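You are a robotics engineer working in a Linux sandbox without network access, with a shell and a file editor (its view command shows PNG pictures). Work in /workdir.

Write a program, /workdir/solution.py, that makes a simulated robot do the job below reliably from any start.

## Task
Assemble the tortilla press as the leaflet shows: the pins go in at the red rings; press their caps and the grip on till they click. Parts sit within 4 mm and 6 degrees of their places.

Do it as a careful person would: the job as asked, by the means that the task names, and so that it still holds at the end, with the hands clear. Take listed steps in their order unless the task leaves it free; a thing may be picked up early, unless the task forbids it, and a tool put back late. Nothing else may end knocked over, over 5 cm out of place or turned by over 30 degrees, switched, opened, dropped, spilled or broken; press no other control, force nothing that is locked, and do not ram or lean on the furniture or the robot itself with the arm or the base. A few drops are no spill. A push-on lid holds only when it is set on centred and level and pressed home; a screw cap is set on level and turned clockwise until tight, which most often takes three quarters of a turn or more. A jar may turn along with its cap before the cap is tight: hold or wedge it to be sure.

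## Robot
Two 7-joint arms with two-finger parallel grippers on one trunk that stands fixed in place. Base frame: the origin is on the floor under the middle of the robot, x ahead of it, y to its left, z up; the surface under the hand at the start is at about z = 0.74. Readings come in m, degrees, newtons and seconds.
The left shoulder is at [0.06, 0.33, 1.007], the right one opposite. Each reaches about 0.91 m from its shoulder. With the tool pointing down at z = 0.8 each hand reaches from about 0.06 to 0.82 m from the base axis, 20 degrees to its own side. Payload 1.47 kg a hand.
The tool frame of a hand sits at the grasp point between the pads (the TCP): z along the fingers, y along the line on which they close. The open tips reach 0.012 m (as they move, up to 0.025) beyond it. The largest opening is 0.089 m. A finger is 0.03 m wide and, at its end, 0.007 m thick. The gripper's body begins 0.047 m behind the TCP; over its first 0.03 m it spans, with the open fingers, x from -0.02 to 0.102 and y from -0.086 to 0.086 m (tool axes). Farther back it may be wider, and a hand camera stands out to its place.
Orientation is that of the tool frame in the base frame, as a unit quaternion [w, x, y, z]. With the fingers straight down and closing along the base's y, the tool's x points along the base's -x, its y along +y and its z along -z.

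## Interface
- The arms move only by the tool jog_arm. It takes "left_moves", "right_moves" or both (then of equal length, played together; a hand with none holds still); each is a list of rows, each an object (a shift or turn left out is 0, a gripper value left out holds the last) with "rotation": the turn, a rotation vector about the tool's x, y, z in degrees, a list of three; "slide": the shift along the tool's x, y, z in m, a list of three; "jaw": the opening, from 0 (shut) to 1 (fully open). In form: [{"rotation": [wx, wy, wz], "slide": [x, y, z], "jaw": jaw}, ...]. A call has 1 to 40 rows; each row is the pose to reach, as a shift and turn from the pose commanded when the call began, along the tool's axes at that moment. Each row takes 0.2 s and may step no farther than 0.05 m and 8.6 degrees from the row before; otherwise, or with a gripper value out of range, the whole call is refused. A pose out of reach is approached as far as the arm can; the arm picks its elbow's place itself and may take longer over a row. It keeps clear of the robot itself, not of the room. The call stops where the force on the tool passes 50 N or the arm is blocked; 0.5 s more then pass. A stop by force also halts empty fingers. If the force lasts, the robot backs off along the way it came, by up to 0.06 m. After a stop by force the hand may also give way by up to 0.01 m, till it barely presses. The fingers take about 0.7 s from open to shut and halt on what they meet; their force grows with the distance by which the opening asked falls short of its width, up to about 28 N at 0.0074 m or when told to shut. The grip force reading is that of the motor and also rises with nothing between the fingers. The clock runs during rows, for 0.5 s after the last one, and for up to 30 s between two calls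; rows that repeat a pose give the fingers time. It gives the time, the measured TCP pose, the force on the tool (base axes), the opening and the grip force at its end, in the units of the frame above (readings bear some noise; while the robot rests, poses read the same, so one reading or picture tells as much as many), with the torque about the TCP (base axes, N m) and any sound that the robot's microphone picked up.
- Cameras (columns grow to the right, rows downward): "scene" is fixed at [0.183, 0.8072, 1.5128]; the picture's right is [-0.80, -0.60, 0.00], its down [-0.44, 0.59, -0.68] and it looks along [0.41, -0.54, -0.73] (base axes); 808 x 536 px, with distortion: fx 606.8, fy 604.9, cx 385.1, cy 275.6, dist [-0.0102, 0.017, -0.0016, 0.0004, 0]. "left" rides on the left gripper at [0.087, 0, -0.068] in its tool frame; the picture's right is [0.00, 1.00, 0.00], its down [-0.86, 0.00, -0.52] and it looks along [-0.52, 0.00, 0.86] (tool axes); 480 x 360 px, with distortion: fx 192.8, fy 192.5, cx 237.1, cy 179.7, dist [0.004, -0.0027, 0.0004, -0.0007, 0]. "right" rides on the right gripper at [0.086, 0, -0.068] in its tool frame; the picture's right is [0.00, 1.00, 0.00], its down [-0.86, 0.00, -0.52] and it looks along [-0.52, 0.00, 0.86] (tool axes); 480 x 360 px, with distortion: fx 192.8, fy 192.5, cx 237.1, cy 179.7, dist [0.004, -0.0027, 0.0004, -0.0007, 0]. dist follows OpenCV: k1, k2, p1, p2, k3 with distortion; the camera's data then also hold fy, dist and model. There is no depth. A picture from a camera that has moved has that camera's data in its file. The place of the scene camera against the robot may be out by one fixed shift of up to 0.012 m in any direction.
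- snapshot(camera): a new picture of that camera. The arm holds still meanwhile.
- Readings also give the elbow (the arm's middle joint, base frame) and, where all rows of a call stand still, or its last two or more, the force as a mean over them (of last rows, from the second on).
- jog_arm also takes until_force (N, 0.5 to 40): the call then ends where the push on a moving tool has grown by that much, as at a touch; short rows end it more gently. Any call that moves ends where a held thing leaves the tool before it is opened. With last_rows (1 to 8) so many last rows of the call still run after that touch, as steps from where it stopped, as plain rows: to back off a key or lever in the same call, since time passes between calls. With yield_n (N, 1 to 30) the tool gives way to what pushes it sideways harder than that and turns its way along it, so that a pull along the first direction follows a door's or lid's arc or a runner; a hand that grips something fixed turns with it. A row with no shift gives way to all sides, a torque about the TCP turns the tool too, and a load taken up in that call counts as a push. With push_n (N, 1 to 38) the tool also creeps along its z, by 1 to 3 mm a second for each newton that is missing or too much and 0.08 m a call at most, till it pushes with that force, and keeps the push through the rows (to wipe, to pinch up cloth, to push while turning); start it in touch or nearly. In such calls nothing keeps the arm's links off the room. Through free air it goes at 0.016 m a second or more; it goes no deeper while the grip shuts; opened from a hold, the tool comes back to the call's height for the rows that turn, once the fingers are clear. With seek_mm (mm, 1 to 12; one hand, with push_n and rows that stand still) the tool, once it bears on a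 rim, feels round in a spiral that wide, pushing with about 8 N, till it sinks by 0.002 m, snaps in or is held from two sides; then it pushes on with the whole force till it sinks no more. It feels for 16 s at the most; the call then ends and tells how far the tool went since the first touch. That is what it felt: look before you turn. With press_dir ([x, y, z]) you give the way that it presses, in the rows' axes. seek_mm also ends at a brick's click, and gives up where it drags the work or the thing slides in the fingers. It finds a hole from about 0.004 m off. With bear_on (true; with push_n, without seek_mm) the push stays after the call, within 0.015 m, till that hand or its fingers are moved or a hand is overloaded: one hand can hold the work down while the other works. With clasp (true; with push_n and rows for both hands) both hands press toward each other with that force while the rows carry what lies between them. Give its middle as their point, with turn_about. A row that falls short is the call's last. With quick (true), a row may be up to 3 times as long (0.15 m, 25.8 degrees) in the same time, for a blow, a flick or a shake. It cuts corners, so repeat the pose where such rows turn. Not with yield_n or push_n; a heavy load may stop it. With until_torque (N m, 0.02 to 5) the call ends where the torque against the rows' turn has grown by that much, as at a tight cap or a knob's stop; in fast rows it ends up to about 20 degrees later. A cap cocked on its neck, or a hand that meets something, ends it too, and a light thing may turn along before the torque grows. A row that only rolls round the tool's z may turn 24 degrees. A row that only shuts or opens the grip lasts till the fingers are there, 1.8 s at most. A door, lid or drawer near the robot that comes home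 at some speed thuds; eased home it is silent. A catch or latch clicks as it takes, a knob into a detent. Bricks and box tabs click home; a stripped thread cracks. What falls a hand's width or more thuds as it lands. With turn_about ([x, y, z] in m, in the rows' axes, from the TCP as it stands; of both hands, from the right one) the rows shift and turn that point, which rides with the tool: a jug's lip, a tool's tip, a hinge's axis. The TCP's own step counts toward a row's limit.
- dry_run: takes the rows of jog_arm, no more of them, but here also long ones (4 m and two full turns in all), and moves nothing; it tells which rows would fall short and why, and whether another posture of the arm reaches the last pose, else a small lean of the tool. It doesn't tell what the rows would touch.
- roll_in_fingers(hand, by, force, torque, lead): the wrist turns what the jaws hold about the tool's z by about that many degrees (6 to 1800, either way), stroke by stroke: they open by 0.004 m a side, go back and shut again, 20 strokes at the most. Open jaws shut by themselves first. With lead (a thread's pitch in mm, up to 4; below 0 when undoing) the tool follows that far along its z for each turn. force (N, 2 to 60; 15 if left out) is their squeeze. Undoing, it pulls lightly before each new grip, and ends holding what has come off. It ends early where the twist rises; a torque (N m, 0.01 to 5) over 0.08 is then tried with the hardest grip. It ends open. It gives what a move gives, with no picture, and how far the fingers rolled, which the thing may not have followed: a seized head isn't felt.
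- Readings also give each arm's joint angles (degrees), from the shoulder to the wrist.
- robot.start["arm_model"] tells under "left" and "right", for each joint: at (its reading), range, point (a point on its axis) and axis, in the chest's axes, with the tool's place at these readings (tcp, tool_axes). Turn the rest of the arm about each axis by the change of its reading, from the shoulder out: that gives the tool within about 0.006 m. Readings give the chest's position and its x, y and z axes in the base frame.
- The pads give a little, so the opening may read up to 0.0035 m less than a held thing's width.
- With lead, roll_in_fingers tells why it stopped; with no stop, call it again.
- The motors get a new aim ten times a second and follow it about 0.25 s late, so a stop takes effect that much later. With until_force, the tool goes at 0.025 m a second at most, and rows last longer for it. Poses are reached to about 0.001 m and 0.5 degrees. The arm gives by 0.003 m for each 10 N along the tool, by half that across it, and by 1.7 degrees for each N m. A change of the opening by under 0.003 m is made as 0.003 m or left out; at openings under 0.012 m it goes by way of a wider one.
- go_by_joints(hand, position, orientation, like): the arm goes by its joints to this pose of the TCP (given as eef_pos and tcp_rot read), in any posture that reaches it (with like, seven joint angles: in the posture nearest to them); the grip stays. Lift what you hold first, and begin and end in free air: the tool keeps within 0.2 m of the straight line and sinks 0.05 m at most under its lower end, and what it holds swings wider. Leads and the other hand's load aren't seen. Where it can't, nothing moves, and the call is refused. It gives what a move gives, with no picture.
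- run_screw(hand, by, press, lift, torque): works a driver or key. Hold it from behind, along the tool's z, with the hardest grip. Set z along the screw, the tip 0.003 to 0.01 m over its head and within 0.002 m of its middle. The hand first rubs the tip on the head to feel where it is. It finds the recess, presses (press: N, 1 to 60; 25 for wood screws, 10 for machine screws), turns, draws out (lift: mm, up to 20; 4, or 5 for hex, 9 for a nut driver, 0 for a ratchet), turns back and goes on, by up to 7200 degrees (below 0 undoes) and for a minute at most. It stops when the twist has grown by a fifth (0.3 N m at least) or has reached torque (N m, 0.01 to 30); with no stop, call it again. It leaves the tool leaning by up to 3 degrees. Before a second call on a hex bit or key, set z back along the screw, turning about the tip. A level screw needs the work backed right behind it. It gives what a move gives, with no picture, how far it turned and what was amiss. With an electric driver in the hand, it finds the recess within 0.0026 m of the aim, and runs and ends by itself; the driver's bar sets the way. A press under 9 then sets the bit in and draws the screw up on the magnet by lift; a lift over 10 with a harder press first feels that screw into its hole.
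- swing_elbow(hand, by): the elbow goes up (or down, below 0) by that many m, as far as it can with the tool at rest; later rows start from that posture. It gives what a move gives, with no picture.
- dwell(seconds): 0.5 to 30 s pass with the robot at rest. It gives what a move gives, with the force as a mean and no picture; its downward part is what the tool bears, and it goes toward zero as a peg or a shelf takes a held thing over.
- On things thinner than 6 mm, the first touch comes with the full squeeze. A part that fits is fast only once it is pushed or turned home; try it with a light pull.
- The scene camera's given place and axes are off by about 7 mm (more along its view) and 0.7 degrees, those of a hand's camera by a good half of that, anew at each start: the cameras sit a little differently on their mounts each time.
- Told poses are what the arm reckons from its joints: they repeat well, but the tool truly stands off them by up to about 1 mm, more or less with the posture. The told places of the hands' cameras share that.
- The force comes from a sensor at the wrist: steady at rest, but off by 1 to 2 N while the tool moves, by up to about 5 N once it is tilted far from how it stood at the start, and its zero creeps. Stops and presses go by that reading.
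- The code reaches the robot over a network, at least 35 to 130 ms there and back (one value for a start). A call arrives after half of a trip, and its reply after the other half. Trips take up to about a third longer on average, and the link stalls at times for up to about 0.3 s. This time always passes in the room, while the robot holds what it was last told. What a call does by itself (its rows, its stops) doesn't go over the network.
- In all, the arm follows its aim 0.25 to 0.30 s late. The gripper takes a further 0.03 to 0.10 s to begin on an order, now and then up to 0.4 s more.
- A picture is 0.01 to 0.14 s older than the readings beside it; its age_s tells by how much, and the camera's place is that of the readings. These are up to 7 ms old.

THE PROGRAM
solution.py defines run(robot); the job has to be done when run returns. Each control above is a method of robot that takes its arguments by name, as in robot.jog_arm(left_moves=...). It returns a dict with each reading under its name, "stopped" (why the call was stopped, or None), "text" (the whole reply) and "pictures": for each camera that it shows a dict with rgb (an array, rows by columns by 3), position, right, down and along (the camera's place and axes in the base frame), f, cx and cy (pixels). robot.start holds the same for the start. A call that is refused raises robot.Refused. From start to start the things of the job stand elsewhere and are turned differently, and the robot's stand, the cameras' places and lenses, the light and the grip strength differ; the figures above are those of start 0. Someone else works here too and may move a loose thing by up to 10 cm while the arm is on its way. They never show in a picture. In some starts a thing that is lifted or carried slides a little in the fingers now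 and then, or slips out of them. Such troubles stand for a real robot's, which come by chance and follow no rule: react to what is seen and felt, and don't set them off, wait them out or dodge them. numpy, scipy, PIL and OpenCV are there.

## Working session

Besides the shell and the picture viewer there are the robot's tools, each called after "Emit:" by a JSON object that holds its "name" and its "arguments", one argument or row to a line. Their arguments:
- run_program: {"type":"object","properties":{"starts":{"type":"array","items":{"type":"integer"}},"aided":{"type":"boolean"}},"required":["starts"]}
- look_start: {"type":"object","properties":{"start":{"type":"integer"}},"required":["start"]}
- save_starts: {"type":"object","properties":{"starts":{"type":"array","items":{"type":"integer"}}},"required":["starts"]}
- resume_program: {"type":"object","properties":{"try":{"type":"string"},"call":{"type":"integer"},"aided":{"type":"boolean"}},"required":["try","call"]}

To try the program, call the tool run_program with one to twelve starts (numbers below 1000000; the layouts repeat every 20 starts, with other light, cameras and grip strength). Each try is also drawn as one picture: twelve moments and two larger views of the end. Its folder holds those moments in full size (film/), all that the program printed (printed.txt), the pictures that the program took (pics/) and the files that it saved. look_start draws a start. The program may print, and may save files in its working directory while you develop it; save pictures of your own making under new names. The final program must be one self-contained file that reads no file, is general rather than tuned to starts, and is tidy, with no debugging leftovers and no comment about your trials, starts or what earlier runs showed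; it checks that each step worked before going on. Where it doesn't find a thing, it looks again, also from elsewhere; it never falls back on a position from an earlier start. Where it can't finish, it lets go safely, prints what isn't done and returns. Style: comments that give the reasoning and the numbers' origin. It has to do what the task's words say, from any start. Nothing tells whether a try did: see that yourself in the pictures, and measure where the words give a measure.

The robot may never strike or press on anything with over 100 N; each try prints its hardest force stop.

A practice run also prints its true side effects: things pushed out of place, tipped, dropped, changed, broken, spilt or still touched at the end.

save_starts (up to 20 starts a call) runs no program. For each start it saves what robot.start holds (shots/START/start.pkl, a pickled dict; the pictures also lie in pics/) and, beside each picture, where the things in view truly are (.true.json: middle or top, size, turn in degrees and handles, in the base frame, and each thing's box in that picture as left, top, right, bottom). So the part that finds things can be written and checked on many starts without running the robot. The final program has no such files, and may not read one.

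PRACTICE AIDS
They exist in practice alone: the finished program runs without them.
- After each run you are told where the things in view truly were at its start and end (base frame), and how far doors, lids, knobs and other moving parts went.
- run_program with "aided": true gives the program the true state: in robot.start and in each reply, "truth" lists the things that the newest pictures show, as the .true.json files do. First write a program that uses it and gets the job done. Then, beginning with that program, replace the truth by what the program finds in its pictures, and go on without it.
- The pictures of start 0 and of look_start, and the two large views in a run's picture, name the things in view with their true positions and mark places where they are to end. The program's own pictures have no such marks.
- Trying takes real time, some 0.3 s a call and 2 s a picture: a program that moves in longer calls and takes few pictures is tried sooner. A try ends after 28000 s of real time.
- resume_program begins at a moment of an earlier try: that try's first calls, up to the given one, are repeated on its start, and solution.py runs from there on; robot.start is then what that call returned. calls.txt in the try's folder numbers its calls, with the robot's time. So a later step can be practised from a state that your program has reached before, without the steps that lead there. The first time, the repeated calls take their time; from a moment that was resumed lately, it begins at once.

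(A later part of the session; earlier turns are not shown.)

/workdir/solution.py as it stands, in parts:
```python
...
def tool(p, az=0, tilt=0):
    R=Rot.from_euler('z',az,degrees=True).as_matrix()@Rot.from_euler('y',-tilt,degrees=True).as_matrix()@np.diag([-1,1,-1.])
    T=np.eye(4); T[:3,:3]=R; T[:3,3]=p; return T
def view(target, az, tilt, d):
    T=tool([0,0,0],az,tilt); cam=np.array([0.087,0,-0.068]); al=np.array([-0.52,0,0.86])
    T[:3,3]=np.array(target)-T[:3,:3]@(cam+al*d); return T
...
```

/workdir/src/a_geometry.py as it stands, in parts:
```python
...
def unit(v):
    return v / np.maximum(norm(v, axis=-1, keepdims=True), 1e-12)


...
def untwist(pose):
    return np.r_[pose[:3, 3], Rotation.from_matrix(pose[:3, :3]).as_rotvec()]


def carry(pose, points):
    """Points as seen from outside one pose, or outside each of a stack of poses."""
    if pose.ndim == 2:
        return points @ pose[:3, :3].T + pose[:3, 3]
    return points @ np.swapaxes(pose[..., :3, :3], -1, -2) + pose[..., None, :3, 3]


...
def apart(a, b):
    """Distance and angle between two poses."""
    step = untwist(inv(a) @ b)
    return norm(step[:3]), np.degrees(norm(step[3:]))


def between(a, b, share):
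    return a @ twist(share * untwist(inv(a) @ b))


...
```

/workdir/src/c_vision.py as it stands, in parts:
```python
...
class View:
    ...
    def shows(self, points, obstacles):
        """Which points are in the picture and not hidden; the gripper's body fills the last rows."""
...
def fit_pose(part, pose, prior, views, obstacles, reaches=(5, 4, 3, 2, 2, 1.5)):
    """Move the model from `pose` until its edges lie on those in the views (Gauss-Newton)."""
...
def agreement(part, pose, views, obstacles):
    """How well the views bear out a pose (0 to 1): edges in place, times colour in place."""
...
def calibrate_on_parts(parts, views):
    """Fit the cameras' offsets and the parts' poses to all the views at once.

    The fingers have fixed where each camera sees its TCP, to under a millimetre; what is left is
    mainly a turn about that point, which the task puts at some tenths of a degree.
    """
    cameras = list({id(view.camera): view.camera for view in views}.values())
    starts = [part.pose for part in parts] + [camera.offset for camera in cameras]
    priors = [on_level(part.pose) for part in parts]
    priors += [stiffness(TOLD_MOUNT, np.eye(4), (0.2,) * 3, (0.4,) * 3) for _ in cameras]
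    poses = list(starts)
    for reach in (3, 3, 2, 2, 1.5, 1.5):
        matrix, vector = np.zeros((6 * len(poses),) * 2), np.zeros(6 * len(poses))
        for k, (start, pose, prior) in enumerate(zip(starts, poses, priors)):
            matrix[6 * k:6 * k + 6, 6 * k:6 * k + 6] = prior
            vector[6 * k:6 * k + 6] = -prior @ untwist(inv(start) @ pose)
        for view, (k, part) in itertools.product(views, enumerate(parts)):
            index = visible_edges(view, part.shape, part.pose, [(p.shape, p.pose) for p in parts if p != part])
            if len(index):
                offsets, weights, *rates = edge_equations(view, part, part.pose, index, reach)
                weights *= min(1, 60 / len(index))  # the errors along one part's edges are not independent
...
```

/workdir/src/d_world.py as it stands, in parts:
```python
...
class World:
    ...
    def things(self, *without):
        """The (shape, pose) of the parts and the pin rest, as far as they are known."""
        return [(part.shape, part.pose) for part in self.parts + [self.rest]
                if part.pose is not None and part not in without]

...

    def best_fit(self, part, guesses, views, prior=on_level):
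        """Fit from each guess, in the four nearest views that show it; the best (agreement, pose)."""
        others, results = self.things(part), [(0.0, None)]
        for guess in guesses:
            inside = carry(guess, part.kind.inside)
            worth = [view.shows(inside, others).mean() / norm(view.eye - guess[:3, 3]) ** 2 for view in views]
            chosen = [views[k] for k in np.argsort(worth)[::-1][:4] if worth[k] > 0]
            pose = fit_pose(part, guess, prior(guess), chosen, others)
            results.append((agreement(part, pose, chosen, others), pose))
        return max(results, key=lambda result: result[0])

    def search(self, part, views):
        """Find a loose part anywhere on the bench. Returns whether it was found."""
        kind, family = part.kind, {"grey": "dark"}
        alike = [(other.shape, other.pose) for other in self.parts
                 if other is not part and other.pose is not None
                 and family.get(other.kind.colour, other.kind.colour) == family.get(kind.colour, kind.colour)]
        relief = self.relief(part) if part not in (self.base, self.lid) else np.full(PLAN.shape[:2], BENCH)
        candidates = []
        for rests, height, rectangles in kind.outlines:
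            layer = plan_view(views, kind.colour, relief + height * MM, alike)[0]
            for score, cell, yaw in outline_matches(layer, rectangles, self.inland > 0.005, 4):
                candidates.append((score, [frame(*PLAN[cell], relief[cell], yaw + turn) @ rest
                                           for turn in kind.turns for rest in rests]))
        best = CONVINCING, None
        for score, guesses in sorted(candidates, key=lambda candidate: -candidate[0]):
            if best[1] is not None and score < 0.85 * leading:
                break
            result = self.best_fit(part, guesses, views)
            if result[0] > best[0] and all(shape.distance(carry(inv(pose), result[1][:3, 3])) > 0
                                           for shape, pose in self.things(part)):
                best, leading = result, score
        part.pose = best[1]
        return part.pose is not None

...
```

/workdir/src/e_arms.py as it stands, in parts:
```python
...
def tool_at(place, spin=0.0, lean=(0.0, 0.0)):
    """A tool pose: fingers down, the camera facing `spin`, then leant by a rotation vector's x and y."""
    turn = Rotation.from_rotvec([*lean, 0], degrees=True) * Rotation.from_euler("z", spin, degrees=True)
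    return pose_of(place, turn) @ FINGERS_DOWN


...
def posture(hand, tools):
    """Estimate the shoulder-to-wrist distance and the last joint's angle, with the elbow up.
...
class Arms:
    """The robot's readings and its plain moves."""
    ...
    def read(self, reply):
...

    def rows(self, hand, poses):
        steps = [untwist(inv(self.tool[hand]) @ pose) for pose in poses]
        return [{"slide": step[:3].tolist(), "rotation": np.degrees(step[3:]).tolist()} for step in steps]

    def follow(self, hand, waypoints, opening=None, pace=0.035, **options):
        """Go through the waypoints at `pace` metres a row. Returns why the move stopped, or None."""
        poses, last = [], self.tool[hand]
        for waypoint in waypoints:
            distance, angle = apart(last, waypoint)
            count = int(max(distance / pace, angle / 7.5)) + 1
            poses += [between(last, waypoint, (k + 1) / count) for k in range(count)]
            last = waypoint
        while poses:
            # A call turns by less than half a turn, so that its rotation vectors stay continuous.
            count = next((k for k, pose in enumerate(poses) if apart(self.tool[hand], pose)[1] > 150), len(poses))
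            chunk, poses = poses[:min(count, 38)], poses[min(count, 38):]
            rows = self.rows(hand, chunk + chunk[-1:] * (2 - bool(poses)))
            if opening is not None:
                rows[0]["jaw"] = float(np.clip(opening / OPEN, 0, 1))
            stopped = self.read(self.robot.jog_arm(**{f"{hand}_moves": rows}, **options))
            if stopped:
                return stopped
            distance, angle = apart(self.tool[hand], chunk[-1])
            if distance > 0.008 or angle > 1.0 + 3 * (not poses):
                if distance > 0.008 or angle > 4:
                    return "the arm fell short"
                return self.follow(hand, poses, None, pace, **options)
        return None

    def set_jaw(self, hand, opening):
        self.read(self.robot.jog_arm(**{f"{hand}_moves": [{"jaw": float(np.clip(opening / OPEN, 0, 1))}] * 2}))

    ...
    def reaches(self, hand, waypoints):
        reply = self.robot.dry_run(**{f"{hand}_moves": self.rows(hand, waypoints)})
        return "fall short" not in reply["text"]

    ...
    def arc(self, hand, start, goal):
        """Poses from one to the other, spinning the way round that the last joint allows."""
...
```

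```bash
cd /workdir && python - <<'EOF'
s=open('src/e_arms.py').read()
a=s.index('    def rows(self, hand, poses):'); b=s.index('    def set_jaw(')
s=s[:a]+'''    def rows(self, hand, poses):
        rows, last = [], np.zeros(3)
        for pose in poses:
            step = untwist(inv(self.tool[hand]) @ pose)
            turn = np.degrees(step[3:])
            last = min((turn, turn - 360 * unit(turn)), key=lambda option: norm(option - last))
            rows.append({"slide": step[:3].tolist(), "rotation": last.tolist()})
        return rows

    def follow(self, hand, waypoints, opening=None, pace=0.035, **options):
        """Go through the waypoints at `pace` metres a row. Returns why the move stopped, or None."""
        poses, last = [], self.tool[hand]
        for waypoint in waypoints:
            distance, angle = apart(last, waypoint)
            count = int(max(distance / pace, angle / 7.5)) + 1
            poses += [between(last, waypoint, (k + 1) / count) for k in range(count)]
            last = waypoint
        while poses:
            chunk, poses = poses[:30], poses[30:]
            rows = self.rows(hand, chunk + chunk[-1:] * 2)  # repeated rows let the arm settle
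            if opening is not None:
                rows[0]["jaw"] = float(np.clip(opening / OPEN, 0, 1))
            stopped = self.read(self.robot.jog_arm(**{f"{hand}_moves": rows}, **options))
            distance, angle = apart(self.tool[hand], chunk[-1])
            if stopped or distance > 0.01 or angle > 5:
                return stopped or "the arm fell short"
        return None

'''+s[b:]
open('src/e_arms.py','w').write(s)
s=open('src/d_world.py').read()
a=s.index('    def best_fit('); b=s.index('    def search(')
s=s[:a]+'''    def best_fit(self, part, guesses, views, prior=on_level, count=1):
        """Fit from each guess, in the `count` views that show it best; the best (agreement, pose)."""
        others, results = self.things(part), [(0.0, None)]
        for guess in guesses:
            inside = carry(guess, part.kind.inside)
            worth = [view.shows(inside, others).mean() ** 2 / norm(view.eye - guess[:3, 3]) for view in views]
            chosen = [views[k] for k in np.argsort(worth)[::-1][:count] if worth[k] > 0]
            pose = fit_pose(part, guess, prior(guess), chosen, others)
            results.append((agreement(part, pose, chosen, others), pose))
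        return max(results, key=lambda result: result[0])

'''+s[b:]
open('src/d_world.py','w').write(s)
s=open('src/c_vision.py').read()
s=s.replace("    for reach in (3, 3, 2, 2, 1.5, 1.5):\n        matrix, vector = np.zeros((6","    for reach in (7, 6, 5, 4, 3, 3, 2, 2, 1.5):\n        matrix, vector = np.zeros((6")
s=s.replace("(0.2,) * 3, (0.4,) * 3)","(0.3,) * 3, (0.5,) * 3)")
open('src/c_vision.py','w').write(s)
EOF
cat > dev/rec.py <<'EOF'

# ---- development recorder (not part of the final program)
import pickle as _pk, time as _tm, traceback as _tb, zlib as _zl
class _Rec:
    def __init__(s,robot): s.r=robot; s.start=robot.start; s.Refused=robot.Refused; s.log=[]
    def __getattr__(s,name):
        def call(**k):
            try: r=getattr(s.r,name)(**k)
            except s.Refused as e: s.log.append((name,k,'REFUSED '+str(e))); print('   REFUSED',name,e); raise
            s.log.append((name,k,r))
            if name=='dry_run':
                if 'every row is in reach' not in r['text']: print('   #',len(s.log),'dry',r['text'][-350:])
            elif name!='snapshot':
                extra=[l for l in r['text'].split('\n') if l and not l.startswith(('time_s','left_','right_','chest','left joints','right joints'))]
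                if extra: print('   #',len(s.log),'t',r.get('time_s'),name,' | '.join(extra)[:260])
            return r
        return call
_run=run
def run(robot):
    global _R
    _R=_Rec(robot); t=_tm.time()
    try: (_experiment if '_experiment' in globals() else _run)(_R)
    except Exception: print(_tb.format_exc())
    finally:
        print('calls',len(_R.log),'real',round(_tm.time()-t),'cpu',round(_tm.process_time()))
        open('rec.pkl','wb').write(_zl.compress(_pk.dumps((dict(robot.start),_R.log)),1))
EOF
cat > dev/x_survey.py <<'EOF'
def _experiment(robot):
    arms=Arms(robot)
    def go(h,T):
        path=arms.arc(h,arms.tool[h],T)
        ok=arms.reaches(h,path); s=arms.follow(h,path)
        print(h,ok,s,'est',np.round(posture(h,T),2),robot.log[-1][2][h+'_joint angles'],robot.log[-1][2][h+'_elbow'],np.round(apart(arms.tool[h],T),4))
    for h,stops in (('left',((0.62,0.38,90),(0.60,0.30,180),(0.58,0.25,270))),('right',((0.62,-0.1,-90),(0.64,-0.1,-180),(0.58,-0.03,-270)))):
        for x,y,spin in stops:
            go(h,tool_at((x,y,0.95),spin)); robot.snapshot(camera=h)
        if h=='left': go(h,tool_at((0.4,0.52*SIDE[h],1.0),SIDE[h]*130))
EOF
cat > dev/build.sh <<'EOF'
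#!/bin/bash
# build.sh final | dev [experiment]
cd /workdir
if [ "$1" = final ]; then cat src/*.py | grep -v '# DEV$' > solution.py
else cat src/*.py > solution.py; grep -q '^def run' solution.py || echo 'def run(robot): pass' >> solution.py; cat dev/rec.py $2 >> solution.py; fi
python -m py_compile solution.py && wc -l solution.py
EOF
chmod +x dev/build.sh; dev/build.sh dev dev/x_survey.py; df -h /workdir
```

```text
996 solution.py
Filesystem      Size  Used Avail Use% Mounted on
/dev/vda        252G  2.0G   80G   3% /
```

Emit:
{"name": "run_program", "arguments": {
  "starts": [20,21,22,23,25,26,28,30,32,35,37,39]
}}

```text
start 20: the program ran to its end; ended at 31 s after 20 calls; force stops 0; side effects: none; picture: runs/005_start20/film.png
truly, at the start (base frame, m): press base middle [0.634, 0.201, 0.796], turned -89.0 degrees; press lid middle [0.585, 0.478, 0.763], turned -24.0 degrees; press lever middle [0.733, 0.071, 0.754], turned -90.0 degrees; hinge pin middle [0.436, -0.091, 0.76], turned -94.0 degrees; hinge pin middle [0.49, -0.095, 0.76], turned -94.0 degrees; lever grip middle [0.673, 0.001, 0.752], turned -65.0 degrees; end cap middle [0.556, -0.02, 0.751], turned 39.0 degrees; end cap middle [0.538, -0.118, 0.751], turned -14.0 degrees; pin rest middle [0.463, -0.088, 0.75], turned -94.0 degrees
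truly, at the end (base frame, m): press base middle [0.634, 0.201, 0.796], turned -89.0 degrees; press lid middle [0.585, 0.478, 0.763], turned -24.0 degrees; press lever middle [0.733, 0.071, 0.754], turned -90.0 degrees; hinge pin middle [0.436, -0.091, 0.76], turned -94.0 degrees; hinge pin middle [0.49, -0.095, 0.76], turned -94.0 degrees; lever grip middle [0.673, 0.001, 0.752], turned -65.0 degrees; end cap middle [0.556, -0.02, 0.751], turned 39.0 degrees; end cap middle [0.538, -0.118, 0.751], turned -14.0 degrees; pin rest middle [0.463, -0.088, 0.75], turned -94.0 degrees; drip pan middle [0.575, 0.705, 0.752], turned 0.0 degrees; brass wing nut middle [0.435, 0.785, 0.75], turned -90.0 degrees; brass wing nut middle [0.495, 0.785, 0.75], turned -90.0 degrees; pressure knob middle [0.56, 0.795, 0.779], turned -90.0 degrees; parts board middle [0.56, 0.855, 0.758], turned -90.0 degrees; lower bearing middle [0.435, 0.86, 0.753], turned -90.0 degrees; upper bearing middle [0.497, 0.86, 0.775], turned -90.0 degrees
left True None est [  0.52 -95.1 ] [127.0, -31.7, -119.3, 94.3, -28.9, 71.6, -76.5] [0.202, 0.443, 1.2431] [0.0007 0.3624]
left True None est [0.5  3.18] [140.8, -20.2, -131.5, 101.5, -16.6, 65.6, 14.8] [0.189, 0.384, 1.27] [0.0006 0.3438]
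left True None est [ 0.49 98.75] [151.8, -14.9, -139.2, 105.3, -11.0, 63.7, 106.2] [0.1771, 0.354, 1.2801] [0.0005 0.3624]
left True None est [  0.39 -79.2 ] [119.8, 19.1, -152.5, 128.7, 9.4, 68.7, -87.3] [0.0552, 0.2729, 1.299] [0.0021 0.1892]
right True None est [  0.56 -67.67] [45.1, 30.5, -30.5, 82.5, 15.7, 71.3, -77.1] [0.211, -0.2162, 1.236] [0.0004 0.1985]
right True None est [ 0.58 21.63] [50.8, 38.5, -43.7, 75.6, 26.3, 76.0, 7.3] [0.2219, -0.1879, 1.2129] [0.001 0.   ]
right True None est [  0.56 119.98] [72.0, 41.1, -60.9, 82.8, 36.1, 76.9, 99.5] [0.1691, -0.1431, 1.2112] [0.0015 0.4132]
calls 20 real 41 cpu 1

start 21: the program ran to its end; ended at 33 s after 20 calls; force stops 0; side effects: none; picture: runs/005_start21/film.png
truly, at the start (base frame, m): press base middle [0.558, 0.111, 0.796], turned 83.0 degrees; press lid middle [0.643, 0.384, 0.763], turned -18.0 degrees; press lever middle [0.584, -0.052, 0.754], turned -89.0 degrees; hinge pin middle [0.467, -0.182, 0.76], turned -108.0 degrees; hinge pin middle [0.518, -0.199, 0.76], turned -108.0 degrees; lever grip middle [0.73, -0.128, 0.752], turned -93.0 degrees; end cap middle [0.657, -0.133, 0.751], turned 40.0 degrees; end cap middle [0.606, -0.226, 0.751], turned 29.0 degrees; pin rest middle [0.494, -0.186, 0.75], turned -108.0 degrees
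truly, at the end (base frame, m): press base middle [0.558, 0.111, 0.796], turned 83.0 degrees; press lid middle [0.643, 0.384, 0.763], turned -18.0 degrees; press lever middle [0.584, -0.052, 0.754], turned -89.0 degrees; hinge pin middle [0.467, -0.182, 0.76], turned -108.0 degrees; hinge pin middle [0.518, -0.199, 0.76], turned -108.0 degrees; lever grip middle [0.73, -0.128, 0.752], turned -93.0 degrees; end cap middle [0.657, -0.133, 0.751], turned 40.0 degrees; end cap middle [0.606, -0.226, 0.751], turned 29.0 degrees; pin rest middle [0.494, -0.186, 0.75], turned -108.0 degrees; brass wing nut middle [0.435, 0.685, 0.75], turned -90.0 degrees; drip pan middle [0.575, 0.605, 0.752], turned 0.0 degrees; lower bearing middle [0.435, 0.76, 0.753], turned -90.0 degrees; parts board middle [0.56, 0.755, 0.758], turned -90.0 degrees; upper bearing middle [0.497, 0.76, 0.775], turned -90.0 degrees; crank handle middle [0.675, 0.701, 0.752], turned 148.0 degrees
left True None est [  0.52 -95.1 ] [18.7, 20.7, -28.0, 95.5, 10.3, 66.6, -101.9] [0.207, 0.3061, 1.265] [0.0007 0.1621]
left True None est [0.5  3.18] [37.3, 17.4, -38.5, 102.1, 11.9, 64.3, -5.2] [0.181, 0.2789, 1.274] [3.000e-04 4.132e-01]
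left True None est [ 0.49 98.75] [56.4, 18.1, -53.4, 105.2, 16.2, 64.7, 87.4] [0.1621, 0.2531, 1.2759] [0.0006 0.2292]
left True None est [  0.39 -79.2 ] [48.6, -43.2, -60.3, 125.7, -37.0, 81.5, -46.7] [-0.026, 0.497, 1.2379] [0.0016 0.2319]
right True None est [  0.56 -67.67] [60.0, 38.7, -54.1, 81.3, 31.2, 75.9, -85.4] [0.2, -0.1718, 1.2169] [1.000e-04 2.292e-01]
right True None est [ 0.58 21.63] [61.1, 49.6, -66.3, 73.8, 44.6, 83.5, -1.5] [0.217, -0.146, 1.1811] [0.0005 0.3438]
right True None est [  0.56 119.98] [78.3, 55.5, -80.8, 81.0, 54.5, 87.6, 90.9] [0.161, -0.1, 1.1658] [0.0005 0.    ]
calls 20 real 41 cpu 1

start 22: the program ran to its end; ended at 33 s after 20 calls; force stops 0; side effects: none; picture: runs/005_start22/film.png
truly, at the start (base frame, m): press base middle [0.601, 0.152, 0.796], turned -96.0 degrees; press lid middle [0.651, 0.418, 0.763], turned 61.0 degrees; press lever middle [0.659, 0.005, 0.754], turned -90.0 degrees; hinge pin middle [0.507, -0.082, 0.76], turned -103.0 degrees; hinge pin middle [0.56, -0.094, 0.76], turned -103.0 degrees; lever grip middle [0.64, -0.1, 0.752], turned -63.0 degrees; end cap middle [0.703, -0.077, 0.751], turned 8.0 degrees; end cap middle [0.844, -0.135, 0.751], turned 21.0 degrees; pin rest middle [0.534, -0.083, 0.75], turned -103.0 degrees
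truly, at the end (base frame, m): press base middle [0.601, 0.152, 0.796], turned -96.0 degrees; press lid middle [0.651, 0.418, 0.763], turned 61.0 degrees; press lever middle [0.659, 0.005, 0.754], turned -90.0 degrees; hinge pin middle [0.507, -0.082, 0.76], turned -103.0 degrees; hinge pin middle [0.56, -0.094, 0.76], turned -103.0 degrees; lever grip middle [0.64, -0.1, 0.752], turned -63.0 degrees; end cap middle [0.703, -0.077, 0.751], turned 8.0 degrees; end cap middle [0.844, -0.135, 0.751], turned 21.0 degrees; pin rest middle [0.534, -0.083, 0.75], turned -103.0 degrees; brass wing nut middle [0.485, 0.735, 0.75], turned -90.0 degrees; brass wing nut middle [0.545, 0.735, 0.75], turned -90.0 degrees; drip pan middle [0.625, 0.655, 0.752], turned 0.0 degrees; pressure knob middle [0.61, 0.745, 0.779], turned -90.0 degrees; lower bearing middle [0.485, 0.81, 0.753], turned -90.0 degrees; upper bearing middle [0.547, 0.81, 0.775], turned -90.0 degrees; parts board middle [0.61, 0.805, 0.758], turned -90.0 degrees
left True None est [  0.52 -95.1 ] [43.0, 31.8, -61.0, 94.4, 29.0, 71.7, -113.9] [0.2202, 0.2439, 1.2429] [3.000e-04 3.624e-01]
left True None est [0.5  3.18] [64.8, 42.4, -81.0, 99.5, 43.0, 76.4, -24.8] [0.194, 0.168, 1.2182] [0.0012 0.5843]
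left True None est [ 0.49 98.75] [73.9, 56.0, -93.7, 101.4, 56.0, 86.8, 62.1] [0.1771, 0.113, 1.174] [0.001  0.3624]
left True None est [  0.39 -79.2 ] [95.5, 25.9, -132.5, 127.6, 19.9, 72.0, -96.5] [0.0888, 0.2311, 1.2861] [0.0012 0.4823]
right True None est [  0.56 -67.67] [48.2, 31.4, -34.9, 82.7, 18.4, 71.5, -78.4] [0.209, -0.2089, 1.2348] [3.000e-04 3.032e-01]
right True None est [ 0.58 21.63] [54.0, 41.0, -49.6, 75.1, 30.8, 77.5, 4.8] [0.22, -0.1771, 1.2062] [2.000e-04 3.438e-01]
right True None est [  0.56 119.98] [74.4, 44.8, -66.7, 82.0, 40.9, 79.9, 97.0] [0.1659, -0.1301, 1.1999] [3.000e-04 3.032e-01]
calls 20 real 44 cpu 1

start 23: the program ran to its end; ended at 33 s after 20 calls; force stops 0; side effects: none; picture: runs/005_start23/film.png
truly, at the start (base frame, m): press base middle [0.584, 0.074, 0.796], turned -91.0 degrees; press lid middle [0.586, 0.352, 0.763], turned -112.0 degrees; press lever middle [0.674, -0.118, 0.754], turned -94.0 degrees; hinge pin middle [0.475, -0.19, 0.76], turned -87.0 degrees; hinge pin middle [0.529, -0.188, 0.76], turned -87.0 degrees; lever grip middle [0.597, -0.058, 0.752], turned -82.0 degrees; end cap middle [0.704, -0.269, 0.751], turned 0.0 degrees; end cap middle [0.731, -0.208, 0.751], turned 40.0 degrees; pin rest middle [0.502, -0.184, 0.75], turned -87.0 degrees
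truly, at the end (base frame, m): press base middle [0.584, 0.074, 0.796], turned -91.0 degrees; press lid middle [0.586, 0.352, 0.763], turned -112.0 degrees; press lever middle [0.674, -0.118, 0.754], turned -94.0 degrees; hinge pin middle [0.475, -0.19, 0.76], turned -87.0 degrees; hinge pin middle [0.529, -0.188, 0.76], turned -87.0 degrees; lever grip middle [0.597, -0.058, 0.752], turned -82.0 degrees; end cap middle [0.704, -0.269, 0.751], turned 0.0 degrees; end cap middle [0.731, -0.208, 0.751], turned 40.0 degrees; pin rest middle [0.502, -0.184, 0.75], turned -87.0 degrees; brass wing nut middle [0.435, 0.635, 0.75], turned -90.0 degrees; pressure knob middle [0.56, 0.645, 0.779], turned -90.0 degrees; drip pan middle [0.575, 0.555, 0.752], turned 0.0 degrees; lower bearing middle [0.435, 0.71, 0.753], turned -90.0 degrees; upper bearing middle [0.497, 0.71, 0.775], turned -90.0 degrees; parts board middle [0.56, 0.705, 0.758], turned -90.0 degrees; crank handle middle [0.675, 0.651, 0.752], turned 148.0 degrees
left True None est [  0.52 -95.1 ] [13.4, 19.7, -21.7, 95.9, 7.8, 66.0, -100.3] [0.2048, 0.315, 1.266] [0.0002 0.    ]
left True None est [0.5  3.18] [31.8, 16.3, -32.1, 102.1, 9.6, 64.1, -3.5] [0.1809, 0.288, 1.2761] [0.0008 0.2562]
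left True None est [ 0.49 98.75] [47.6, 15.3, -43.1, 105.2, 11.7, 63.9, 90.5] [0.1641, 0.27, 1.28] [0.0011 0.1811]
left True None est [  0.39 -79.2 ] [41.1, -35.9, -57.1, 126.7, -30.4, 76.9, -52.4] [-0.023, 0.4609, 1.261] [0.0013 0.2319]
right True None est [  0.56 -67.67] [60.8, 39.4, -55.5, 81.3, 32.4, 76.3, -86.3] [0.2, -0.1689, 1.2149] [0.0003 0.2292]
right True None est [ 0.58 21.63] [61.0, 49.6, -66.3, 73.7, 44.7, 83.8, -1.2] [0.2169, -0.1461, 1.1808] [0.0003 0.2807]
right True None est [  0.56 119.98] [78.9, 56.1, -81.8, 81.5, 55.3, 87.6, 90.4] [0.159, -0.0971, 1.164] [1.000e-04 5.125e-01]
calls 20 real 40 cpu 1

start 25: the program ran to its end; ended at 37 s after 21 calls; force stops 0; side effects: none; picture: runs/005_start25/film.png
truly, at the start (base frame, m): press base middle [0.608, 0.303, 0.796], turned -80.0 degrees; press lid middle [0.574, 0.57, 0.763], turned 1.0 degrees; press lever middle [0.749, 0.113, 0.754], turned -94.0 degrees; hinge pin middle [0.498, 0.012, 0.76], turned -95.0 degrees; hinge pin middle [0.552, 0.008, 0.76], turned -95.0 degrees; lever grip middle [0.803, 0.012, 0.752], turned -114.0 degrees; end cap middle [0.645, 0.006, 0.751], turned 42.0 degrees; end cap middle [0.662, -0.075, 0.751], turned 3.0 degrees; pin rest middle [0.525, 0.015, 0.75], turned -95.0 degrees
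truly, at the end (base frame, m): press base middle [0.608, 0.303, 0.796], turned -80.0 degrees; press lid middle [0.574, 0.57, 0.763], turned 1.0 degrees; press lever middle [0.749, 0.113, 0.754], turned -94.0 degrees; hinge pin middle [0.498, 0.012, 0.76], turned -95.0 degrees; hinge pin middle [0.552, 0.008, 0.76], turned -95.0 degrees; lever grip middle [0.803, 0.012, 0.752], turned -114.0 degrees; end cap middle [0.645, 0.006, 0.751], turned 42.0 degrees; end cap middle [0.662, -0.075, 0.751], turned 3.0 degrees; pin rest middle [0.525, 0.015, 0.75], turned -95.0 degrees; drip pan middle [0.625, 0.755, 0.752], turned 0.0 degrees; brass wing nut middle [0.545, 0.835, 0.75], turned -90.0 degrees; pressure knob middle [0.61, 0.845, 0.779], turned -90.0 degrees
left True None est [  0.52 -95.1 ] [-41.7, 24.1, 43.9, 95.5, -17.9, 67.7, -83.1] [0.2001, 0.4051, 1.2589] [0.0009 0.3624]
left True None est [0.5  3.18] [-26.7, 16.6, 33.6, 101.8, -10.1, 64.4, 10.0] [0.1848, 0.361, 1.275] [0.0006 0.2562]
left True None est [ 0.49 98.75] [-13.1, 12.3, 23.8, 105.7, -5.7, 63.0, 102.4] [0.171, 0.3341, 1.2829] [0.0005 0.3438]
left True None est [  0.39 -79.2 ] [-28.9, -16.8, -0.3, 128.8, -0.1, 68.0, -78.9] [0.0297, 0.314, 1.303] [0.0014 0.2016]
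right True None est [  0.56 -67.67] [36.0, 28.4, -18.0, 82.9, 9.0, 70.1, -72.9] [0.218, -0.2351, 1.241] [0.0005 0.1621]
right True None est [ 0.58 21.63] [45.2, 35.7, -34.3, 76.0, 20.2, 74.3, 10.3] [0.226, -0.2049, 1.22] [0.0006 0.3241]
right True None est [  0.56 119.98] [66.0, 35.5, -49.7, 83.3, 27.2, 74.0, 104.1] [0.1768, -0.166, 1.2263] [2.000e-04 3.032e-01]
calls 21 real 45 cpu 1

start 26: the program ran to its end; ended at 32 s after 20 calls; force stops 0; side effects: none; picture: runs/005_start26/film.png
truly, at the start (base frame, m): press base middle [0.639, 0.146, 0.796], turned -86.0 degrees; press lid middle [0.626, 0.448, 0.763], turned 146.0 degrees; press lever middle [0.625, -0.001, 0.754], turned -86.0 degrees; hinge pin middle [0.528, -0.168, 0.76], turned -104.0 degrees; hinge pin middle [0.58, -0.181, 0.76], turned -104.0 degrees; lever grip middle [0.766, -0.111, 0.752], turned -84.0 degrees; end cap middle [0.583, -0.093, 0.751], turned 28.0 degrees; end cap middle [0.726, -0.171, 0.751], turned 13.0 degrees; pin rest middle [0.556, -0.17, 0.75], turned -104.0 degrees
truly, at the end (base frame, m): press base middle [0.639, 0.146, 0.796], turned -86.0 degrees; press lid middle [0.626, 0.448, 0.763], turned 146.0 degrees; press lever middle [0.625, -0.001, 0.754], turned -86.0 degrees; hinge pin middle [0.528, -0.168, 0.76], turned -104.0 degrees; hinge pin middle [0.58, -0.181, 0.76], turned -104.0 degrees; lever grip middle [0.766, -0.111, 0.752], turned -84.0 degrees; end cap middle [0.583, -0.093, 0.751], turned 28.0 degrees; end cap middle [0.726, -0.171, 0.751], turned 13.0 degrees; pin rest middle [0.556, -0.17, 0.75], turned -104.0 degrees; brass wing nut middle [0.485, 0.735, 0.75], turned -90.0 degrees; brass wing nut middle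 [0.545, 0.735, 0.75], turned -90.0 degrees; drip pan middle [0.625, 0.655, 0.752], turned 0.0 degrees; pressure knob middle [0.61, 0.745, 0.779], turned -90.0 degrees; lower bearing middle [0.485, 0.81, 0.753], turned -90.0 degrees; upper bearing middle [0.547, 0.81, 0.775], turned -90.0 degrees; parts board middle [0.61, 0.805, 0.758], turned -90.0 degrees
left True None est [  0.52 -95.1 ] [31.8, 24.5, -44.5, 95.3, 18.2, 68.1, -107.0] [0.2109, 0.2789, 1.258] [3.000e-04 3.339e-01]
left True None est [0.5  3.18] [54.9, 25.1, -60.8, 101.3, 23.6, 67.2, -13.0] [0.182, 0.236, 1.2612] [3.000e-04 4.288e-01]
left True None est [ 0.49 98.75] [72.6, 36.4, -79.5, 103.2, 37.6, 73.3, 72.9] [0.1642, 0.172, 1.2371] [0.0003 0.1811]
left True None est [  0.39 -79.2 ] [112.6, 20.5, -146.2, 128.6, 12.1, 69.1, -89.5] [0.063, 0.2617, 1.2969] [0.0016 0.2016]
right True None est [  0.56 -67.67] [61.4, 40.5, -57.3, 80.8, 34.2, 77.3, -87.2] [0.2002, -0.165, 1.211] [0.0005 0.3624]
right True None est [ 0.58 21.63] [62.3, 51.0, -68.9, 74.1, 46.6, 84.1, -2.0] [0.2149, -0.141, 1.1768] [0.0006 0.5125]
right True None est [  0.56 119.98] [78.5, 56.9, -82.4, 80.9, 56.2, 88.7, 90.6] [0.161, -0.0959, 1.161] [0.0004 0.3624]
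calls 20 real 37 cpu 1

start 28: the program ran to its end; ended at 30 s after 20 calls; force stops 0; side effects: none; picture: runs/005_start28/film.png
truly, at the start (base frame, m): press base middle [0.519, 0.132, 0.796], turned -178.0 degrees; press lid middle [0.538, 0.407, 0.763], turned -179.0 degrees; press lever middle [0.612, -0.051, 0.754], turned -94.0 degrees; hinge pin middle [0.422, -0.184, 0.76], turned -104.0 degrees; hinge pin middle [0.474, -0.197, 0.76], turned -104.0 degrees; lever grip middle [0.682, -0.136, 0.752], turned -107.0 degrees; end cap middle [0.596, -0.159, 0.751], turned 34.0 degrees; end cap middle [0.544, -0.206, 0.751], turned -21.0 degrees; pin rest middle [0.449, -0.185, 0.75], turned -104.0 degrees
truly, at the end (base frame, m): press base middle [0.519, 0.132, 0.796], turned -178.0 degrees; press lid middle [0.538, 0.407, 0.763], turned -179.0 degrees; press lever middle [0.612, -0.051, 0.754], turned -94.0 degrees; hinge pin middle [0.422, -0.184, 0.76], turned -104.0 degrees; hinge pin middle [0.474, -0.197, 0.76], turned -104.0 degrees; lever grip middle [0.682, -0.136, 0.752], turned -107.0 degrees; end cap middle [0.596, -0.159, 0.751], turned 34.0 degrees; end cap middle [0.544, -0.206, 0.751], turned -21.0 degrees; pin rest middle [0.449, -0.185, 0.75], turned -104.0 degrees; pressure knob middle [0.56, 0.695, 0.779], turned -90.0 degrees; drip pan middle [0.575, 0.605, 0.752], turned 0.0 degrees; parts board middle [0.56, 0.755, 0.758], turned -90.0 degrees; tortilla press leaflet middle [0.808, 0.29, 0.873], turned -100.0 degrees; crank handle middle [0.675, 0.701, 0.752], turned 148.0 degrees
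left True None est [  0.52 -95.1 ] [31.9, 24.4, -44.5, 95.4, 18.2, 67.8, -107.2] [0.2112, 0.2788, 1.2578] [0.0008 0.2292]
left True None est [0.5  3.18] [55.0, 25.2, -61.1, 101.3, 23.9, 67.3, -13.2] [0.182, 0.235, 1.2612] [2.000e-04 4.725e-01]
left True None est [ 0.49 98.75] [72.6, 35.7, -79.1, 103.5, 36.8, 72.8, 73.7] [0.163, 0.175, 1.239] [0.0006 0.2292]
left True None est [  0.39 -79.2 ] [112.6, 20.2, -146.2, 128.0, 11.9, 69.5, -89.4] [0.0639, 0.2631, 1.297] [0.0007 0.1506]
right True None est [  0.56 -67.67] [61.6, 40.2, -57.1, 81.3, 33.9, 76.8, -87.0] [0.199, -0.1662, 1.212] [0.0011 0.1621]
right True None est [ 0.58 21.63] [61.6, 50.6, -67.9, 73.5, 45.9, 84.3, -1.7] [0.2161, -0.143, 1.1782] [0.0007 0.1621]
right True None est [  0.56 119.98] [78.7, 57.1, -82.7, 81.0, 56.4, 88.7, 90.3] [0.1598, -0.0951, 1.1611] [0.0003 0.1811]
calls 20 real 37 cpu 1

start 30: the program ran to its end; ended at 33 s after 20 calls; force stops 0; side effects: none; picture: runs/005_start30/film.png
truly, at the start (base frame, m): press base middle [0.611, 0.138, 0.796], turned -91.0 degrees; press lid middle [0.616, 0.41, 0.763], turned 130.0 degrees; press lever middle [0.636, -0.062, 0.754], turned -87.0 degrees; hinge pin middle [0.47, -0.19, 0.76], turned -103.0 degrees; hinge pin middle [0.522, -0.202, 0.76], turned -103.0 degrees; lever grip middle [0.597, -0.128, 0.752], turned -95.0 degrees; end cap middle [0.68, -0.166, 0.751], turned -3.0 degrees; end cap middle [0.781, -0.158, 0.751], turned 4.0 degrees; pin rest middle [0.497, -0.191, 0.75], turned -103.0 degrees
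truly, at the end (base frame, m): press base middle [0.611, 0.138, 0.796], turned -91.0 degrees; press lid middle [0.616, 0.41, 0.763], turned 130.0 degrees; press lever middle [0.636, -0.062, 0.754], turned -87.0 degrees; hinge pin middle [0.47, -0.19, 0.76], turned -103.0 degrees; hinge pin middle [0.522, -0.202, 0.76], turned -103.0 degrees; lever grip middle [0.597, -0.128, 0.752], turned -95.0 degrees; end cap middle [0.68, -0.166, 0.751], turned -3.0 degrees; end cap middle [0.781, -0.158, 0.751], turned 4.0 degrees; pin rest middle [0.497, -0.191, 0.75], turned -103.0 degrees; pressure knob middle [0.56, 0.695, 0.779], turned -90.0 degrees; drip pan middle [0.575, 0.605, 0.752], turned 0.0 degrees; parts board middle [0.56, 0.755, 0.758], turned -90.0 degrees
left True None est [  0.52 -95.1 ] [18.7, 20.5, -27.9, 95.8, 10.3, 66.2, -101.7] [0.206, 0.3059, 1.265] [0.001  0.1621]
left True None est [0.5  3.18] [37.4, 17.6, -38.8, 101.8, 12.3, 64.8, -5.5] [0.182, 0.279, 1.274] [0.0014 0.1146]
left True None est [ 0.49 98.75] [56.6, 18.2, -53.6, 105.1, 16.0, 64.6, 87.1] [0.1621, 0.252, 1.2761] [0.0008 0.4208]
left True None est [  0.39 -79.2 ] [48.4, -43.6, -60.0, 126.2, -37.4, 81.3, -46.4] [-0.0271, 0.4969, 1.2371] [0.0014 0.2741]
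right True None est [  0.56 -67.67] [61.6, 40.5, -57.4, 80.9, 34.0, 77.2, -87.1] [0.1998, -0.165, 1.2112] [0.0005 0.2429]
right True None est [ 0.58 21.63] [62.1, 51.2, -69.1, 73.8, 46.9, 84.6, -2.1] [0.216, -0.1408, 1.1759] [0.0008 0.1146]
right True None est [  0.56 119.98] [78.6, 57.0, -82.7, 81.1, 56.5, 88.6, 89.9] [0.1601, -0.096, 1.1609] [0.0006 0.397 ]
calls 20 real 39 cpu 1

start 32: the program ran to its end; ended at 33 s after 20 calls; force stops 0; side effects: none; picture: runs/005_start32/film.png
truly, at the start (base frame, m): press base middle [0.594, 0.098, 0.796], turned -91.0 degrees; press lid middle [0.618, 0.39, 0.763], turned 133.0 degrees; press lever middle [0.674, -0.067, 0.754], turned -90.0 degrees; hinge pin middle [0.531, -0.214, 0.76], turned -95.0 degrees; hinge pin middle [0.584, -0.218, 0.76], turned -95.0 degrees; lever grip middle [0.844, -0.078, 0.752], turned -80.0 degrees; end cap middle [0.697, -0.246, 0.751], turned -16.0 degrees; end cap middle [0.699, -0.116, 0.751], turned -19.0 degrees; pin rest middle [0.558, -0.211, 0.75], turned -95.0 degrees
truly, at the end (base frame, m): press base middle [0.594, 0.098, 0.796], turned -91.0 degrees; press lid middle [0.618, 0.39, 0.763], turned 133.0 degrees; press lever middle [0.674, -0.067, 0.754], turned -90.0 degrees; hinge pin middle [0.531, -0.214, 0.76], turned -95.0 degrees; hinge pin middle [0.584, -0.218, 0.76], turned -95.0 degrees; lever grip middle [0.844, -0.078, 0.752], turned -80.0 degrees; end cap middle [0.697, -0.246, 0.751], turned -16.0 degrees; end cap middle [0.699, -0.116, 0.751], turned -19.0 degrees; pin rest middle [0.558, -0.211, 0.75], turned -95.0 degrees; brass wing nut middle [0.485, 0.685, 0.75], turned -90.0 degrees; brass wing nut middle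 [0.545, 0.685, 0.75], turned -90.0 degrees; pressure knob middle [0.61, 0.695, 0.779], turned -90.0 degrees; drip pan middle [0.625, 0.605, 0.752], turned 0.0 degrees; lower bearing middle [0.485, 0.76, 0.753], turned -90.0 degrees; upper bearing middle [0.547, 0.76, 0.775], turned -90.0 degrees; parts board middle [0.61, 0.755, 0.758], turned -90.0 degrees
left True None est [  0.52 -95.1 ] [15.3, 20.0, -24.0, 95.7, 8.7, 66.3, -101.0] [0.2059, 0.3119, 1.2659] [0.0008 0.3032]
left True None est [0.5  3.18] [33.7, 16.8, -34.4, 101.7, 10.6, 64.5, -4.1] [0.1819, 0.2849, 1.2748] [0.001  0.2562]
left True None est [ 0.49 98.75] [50.5, 16.1, -46.3, 105.2, 12.8, 64.1, 89.8] [0.1631, 0.264, 1.278] [0.0008 0.2292]
left True None est [  0.39 -79.2 ] [43.8, -38.5, -58.6, 126.6, -32.7, 78.0, -50.7] [-0.0249, 0.474, 1.2528] [0.0006 0.262 ]
right True None est [  0.56 -67.67] [48.3, 31.4, -34.8, 82.6, 18.1, 71.5, -78.2] [0.208, -0.208, 1.2349] [0.0009 0.2563]
right True None est [ 0.58 21.63] [53.4, 40.8, -48.8, 74.9, 30.3, 77.5, 5.4] [0.2211, -0.1789, 1.206] [0.0009 0.    ]
right True None est [  0.56 119.98] [74.0, 43.9, -65.6, 82.3, 40.0, 79.3, 97.3] [0.1659, -0.1329, 1.2031] [0.0007 0.2292]
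calls 20 real 40 cpu 1

start 35: the program ran to its end; ended at 34 s after 20 calls; force stops 0; side effects: none; picture: runs/005_start35/film.png
truly, at the start (base frame, m): press base middle [0.612, 0.175, 0.796], turned -77.0 degrees; press lid middle [0.595, 0.472, 0.763], turned 99.0 degrees; press lever middle [0.719, 0.009, 0.754], turned -94.0 degrees; hinge pin middle [0.462, -0.098, 0.76], turned -126.0 degrees; hinge pin middle [0.506, -0.13, 0.76], turned -126.0 degrees; lever grip middle [0.625, -0.093, 0.752], turned -65.0 degrees; end cap middle [0.602, -0.156, 0.751], turned 10.0 degrees; end cap middle [0.775, -0.143, 0.751], turned -19.0 degrees; pin rest middle [0.487, -0.11, 0.75], turned -126.0 degrees
truly, at the end (base frame, m): press base middle [0.612, 0.175, 0.796], turned -77.0 degrees; press lid middle [0.595, 0.472, 0.763], turned 99.0 degrees; press lever middle [0.719, 0.009, 0.754], turned -94.0 degrees; hinge pin middle [0.462, -0.098, 0.76], turned -126.0 degrees; hinge pin middle [0.506, -0.13, 0.76], turned -126.0 degrees; lever grip middle [0.625, -0.093, 0.752], turned -65.0 degrees; end cap middle [0.602, -0.156, 0.751], turned 10.0 degrees; end cap middle [0.775, -0.143, 0.751], turned -19.0 degrees; pin rest middle [0.487, -0.11, 0.75], turned -126.0 degrees; brass wing nut middle [0.435, 0.735, 0.75], turned -90.0 degrees; drip pan middle [0.575, 0.655, 0.752], turned 0.0 degrees; pressure knob middle [0.56, 0.745, 0.779], turned -90.0 degrees; brass wing nut middle [0.495, 0.735, 0.75], turned -90.0 degrees; lower bearing middle [0.435, 0.81, 0.753], turned -90.0 degrees; parts board middle [0.56, 0.805, 0.758], turned -90.0 degrees; upper bearing middle [0.497, 0.81, 0.775], turned -90.0 degrees
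left True None est [  0.52 -95.1 ] [18.6, 20.6, -27.9, 95.8, 10.2, 66.4, -102.1] [0.2071, 0.3071, 1.265] [0.0004 0.3032]
left True None est [0.5  3.18] [37.8, 17.4, -39.1, 102.1, 12.1, 64.3, -5.2] [0.1799, 0.279, 1.274] [3.000e-04 3.438e-01]
left True None est [ 0.49 98.75] [55.3, 18.0, -52.1, 104.8, 15.6, 64.9, 88.0] [0.163, 0.254, 1.2761] [0.001  0.1985]
left True None est [  0.39 -79.2 ] [48.3, -42.8, -60.6, 125.8, -36.6, 80.9, -47.2] [-0.0258, 0.4949, 1.2389] [0.0011 0.326 ]
right True None est [  0.56 -67.67] [48.1, 31.5, -34.8, 82.5, 18.3, 71.7, -78.4] [0.2089, -0.2089, 1.2341] [0.0006 0.081 ]
right True None est [ 0.58 21.63] [53.8, 41.0, -49.3, 74.9, 30.6, 77.6, 5.3] [0.2209, -0.1782, 1.206] [1.000e-04 1.146e-01]
right True None est [  0.56 119.98] [74.5, 44.1, -66.2, 82.7, 40.5, 79.0, 97.0] [0.1649, -0.1321, 1.203] [2.000e-04 2.563e-01]
calls 20 real 41 cpu 1

start 37: the program ran to its end; ended at 32 s after 20 calls; force stops 0; side effects: none; picture: runs/005_start37/film.png
truly, at the start (base frame, m): press base middle [0.659, 0.172, 0.796], turned -86.0 degrees; press lid middle [0.604, 0.44, 0.763], turned -132.0 degrees; press lever middle [0.635, 0.016, 0.754], turned -87.0 degrees; hinge pin middle [0.527, -0.109, 0.76], turned -112.0 degrees; hinge pin middle [0.577, -0.129, 0.76], turned -112.0 degrees; lever grip middle [0.818, -0.035, 0.752], turned -86.0 degrees; end cap middle [0.662, -0.054, 0.751], turned 10.0 degrees; end cap middle [0.669, -0.166, 0.751], turned 34.0 degrees; pin rest middle [0.553, -0.115, 0.75], turned -112.0 degrees
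truly, at the end (base frame, m): press base middle [0.659, 0.172, 0.796], turned -86.0 degrees; press lid middle [0.604, 0.44, 0.763], turned -132.0 degrees; press lever middle [0.635, 0.016, 0.754], turned -87.0 degrees; hinge pin middle [0.527, -0.109, 0.76], turned -112.0 degrees; hinge pin middle [0.577, -0.129, 0.76], turned -112.0 degrees; lever grip middle [0.818, -0.035, 0.752], turned -86.0 degrees; end cap middle [0.662, -0.054, 0.751], turned 10.0 degrees; end cap middle [0.669, -0.166, 0.751], turned 34.0 degrees; pin rest middle [0.553, -0.115, 0.75], turned -112.0 degrees; brass wing nut middle [0.545, 0.735, 0.75], turned -90.0 degrees; drip pan middle [0.625, 0.655, 0.752], turned 0.0 degrees; pressure knob middle [0.61, 0.745, 0.779], turned -90.0 degrees; parts board middle [0.61, 0.805, 0.758], turned -90.0 degrees
left True None est [  0.52 -95.1 ] [18.9, 20.5, -28.2, 95.8, 10.3, 66.3, -102.1] [0.2061, 0.306, 1.265] [0.0005 0.2292]
left True None est [0.5  3.18] [37.7, 17.7, -39.0, 101.7, 12.2, 64.7, -5.3] [0.181, 0.278, 1.274] [0.0005 0.2292]
left True None est [ 0.49 98.75] [56.8, 18.5, -54.1, 105.0, 16.8, 65.1, 87.1] [0.162, 0.2509, 1.2749] [3.000e-04 4.725e-01]
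left True None est [  0.39 -79.2 ] [48.7, -43.2, -60.5, 125.8, -37.1, 81.0, -47.2] [-0.0261, 0.4969, 1.2381] [0.0016 0.4028]
right True None est [  0.56 -67.67] [53.3, 33.7, -42.6, 82.5, 23.4, 72.7, -81.5] [0.205, -0.1949, 1.2291] [0.0006 0.3624]
right True None est [ 0.58 21.63] [57.1, 43.9, -55.9, 74.6, 35.6, 79.4, 2.9] [0.2181, -0.1651, 1.198] [0.0002 0.1985]
right True None est [  0.56 119.98] [76.6, 49.8, -73.7, 81.3, 47.5, 83.5, 94.0] [0.163, -0.115, 1.185] [0.0009 0.1985]
calls 20 real 41 cpu 1

start 39: the program ran to its end; ended at 34 s after 20 calls; force stops 0; side effects: none; picture: runs/005_start39/film.png
truly, at the start (base frame, m): press base middle [0.66, 0.096, 0.796], turned -91.0 degrees; press lid middle [0.606, 0.394, 0.763], turned -59.0 degrees; press lever middle [0.649, -0.045, 0.754], turned -92.0 degrees; hinge pin middle [0.533, -0.151, 0.76], turned -84.0 degrees; hinge pin middle [0.586, -0.145, 0.76], turned -84.0 degrees; lever grip middle [0.673, -0.139, 0.752], turned -77.0 degrees; end cap middle [0.621, -0.251, 0.751], turned 42.0 degrees; end cap middle [0.571, -0.238, 0.751], turned 26.0 degrees; pin rest middle [0.559, -0.143, 0.75], turned -84.0 degrees
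truly, at the end (base frame, m): press base middle [0.66, 0.096, 0.796], turned -91.0 degrees; press lid middle [0.606, 0.394, 0.763], turned -59.0 degrees; press lever middle [0.649, -0.045, 0.754], turned -92.0 degrees; hinge pin middle [0.533, -0.151, 0.76], turned -84.0 degrees; hinge pin middle [0.586, -0.145, 0.76], turned -84.0 degrees; lever grip middle [0.673, -0.139, 0.752], turned -77.0 degrees; end cap middle [0.621, -0.251, 0.751], turned 42.0 degrees; end cap middle [0.571, -0.238, 0.751], turned 26.0 degrees; pin rest middle [0.559, -0.143, 0.75], turned -84.0 degrees; brass wing nut middle [0.485, 0.685, 0.75], turned -90.0 degrees; brass wing nut middle [0.545, 0.685, 0.75], turned -90.0 degrees; pressure knob middle [0.61, 0.695, 0.779], turned -90.0 degrees; drip pan middle [0.625, 0.605, 0.752], turned 0.0 degrees; parts board middle [0.61, 0.755, 0.758], turned -90.0 degrees; crank handle middle [0.725, 0.701, 0.752], turned 148.0 degrees
left True None est [  0.52 -95.1 ] [19.0, 20.4, -28.2, 96.1, 10.2, 66.0, -101.8] [0.2061, 0.306, 1.2649] [0.0005 0.2563]
left True None est [0.5  3.18] [37.4, 17.8, -39.0, 101.5, 12.5, 65.1, -5.7] [0.1821, 0.278, 1.2739] [0.0007 0.3438]
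left True None est [ 0.49 98.75] [57.1, 18.6, -54.5, 105.0, 16.8, 65.0, 87.2] [0.162, 0.2511, 1.2751] [0.0006 0.4791]
left True None est [  0.39 -79.2 ] [48.6, -43.3, -60.4, 126.0, -37.2, 80.8, -46.6] [-0.0261, 0.497, 1.2379] [0.001  0.4597]
right True None est [  0.56 -67.67] [60.7, 39.1, -55.2, 81.5, 32.2, 76.1, -86.4] [0.2, -0.1699, 1.2159] [0.0006 0.3438]
right True None est [ 0.58 21.63] [61.2, 50.3, -67.2, 73.4, 45.5, 84.0, -1.2] [0.2168, -0.1439, 1.1781] [0.001  0.3438]
right True None est [  0.56 119.98] [78.6, 55.7, -81.3, 81.4, 54.8, 87.5, 90.7] [0.1592, -0.098, 1.1652] [0.0008 0.3624]
calls 20 real 39 cpu 1
```

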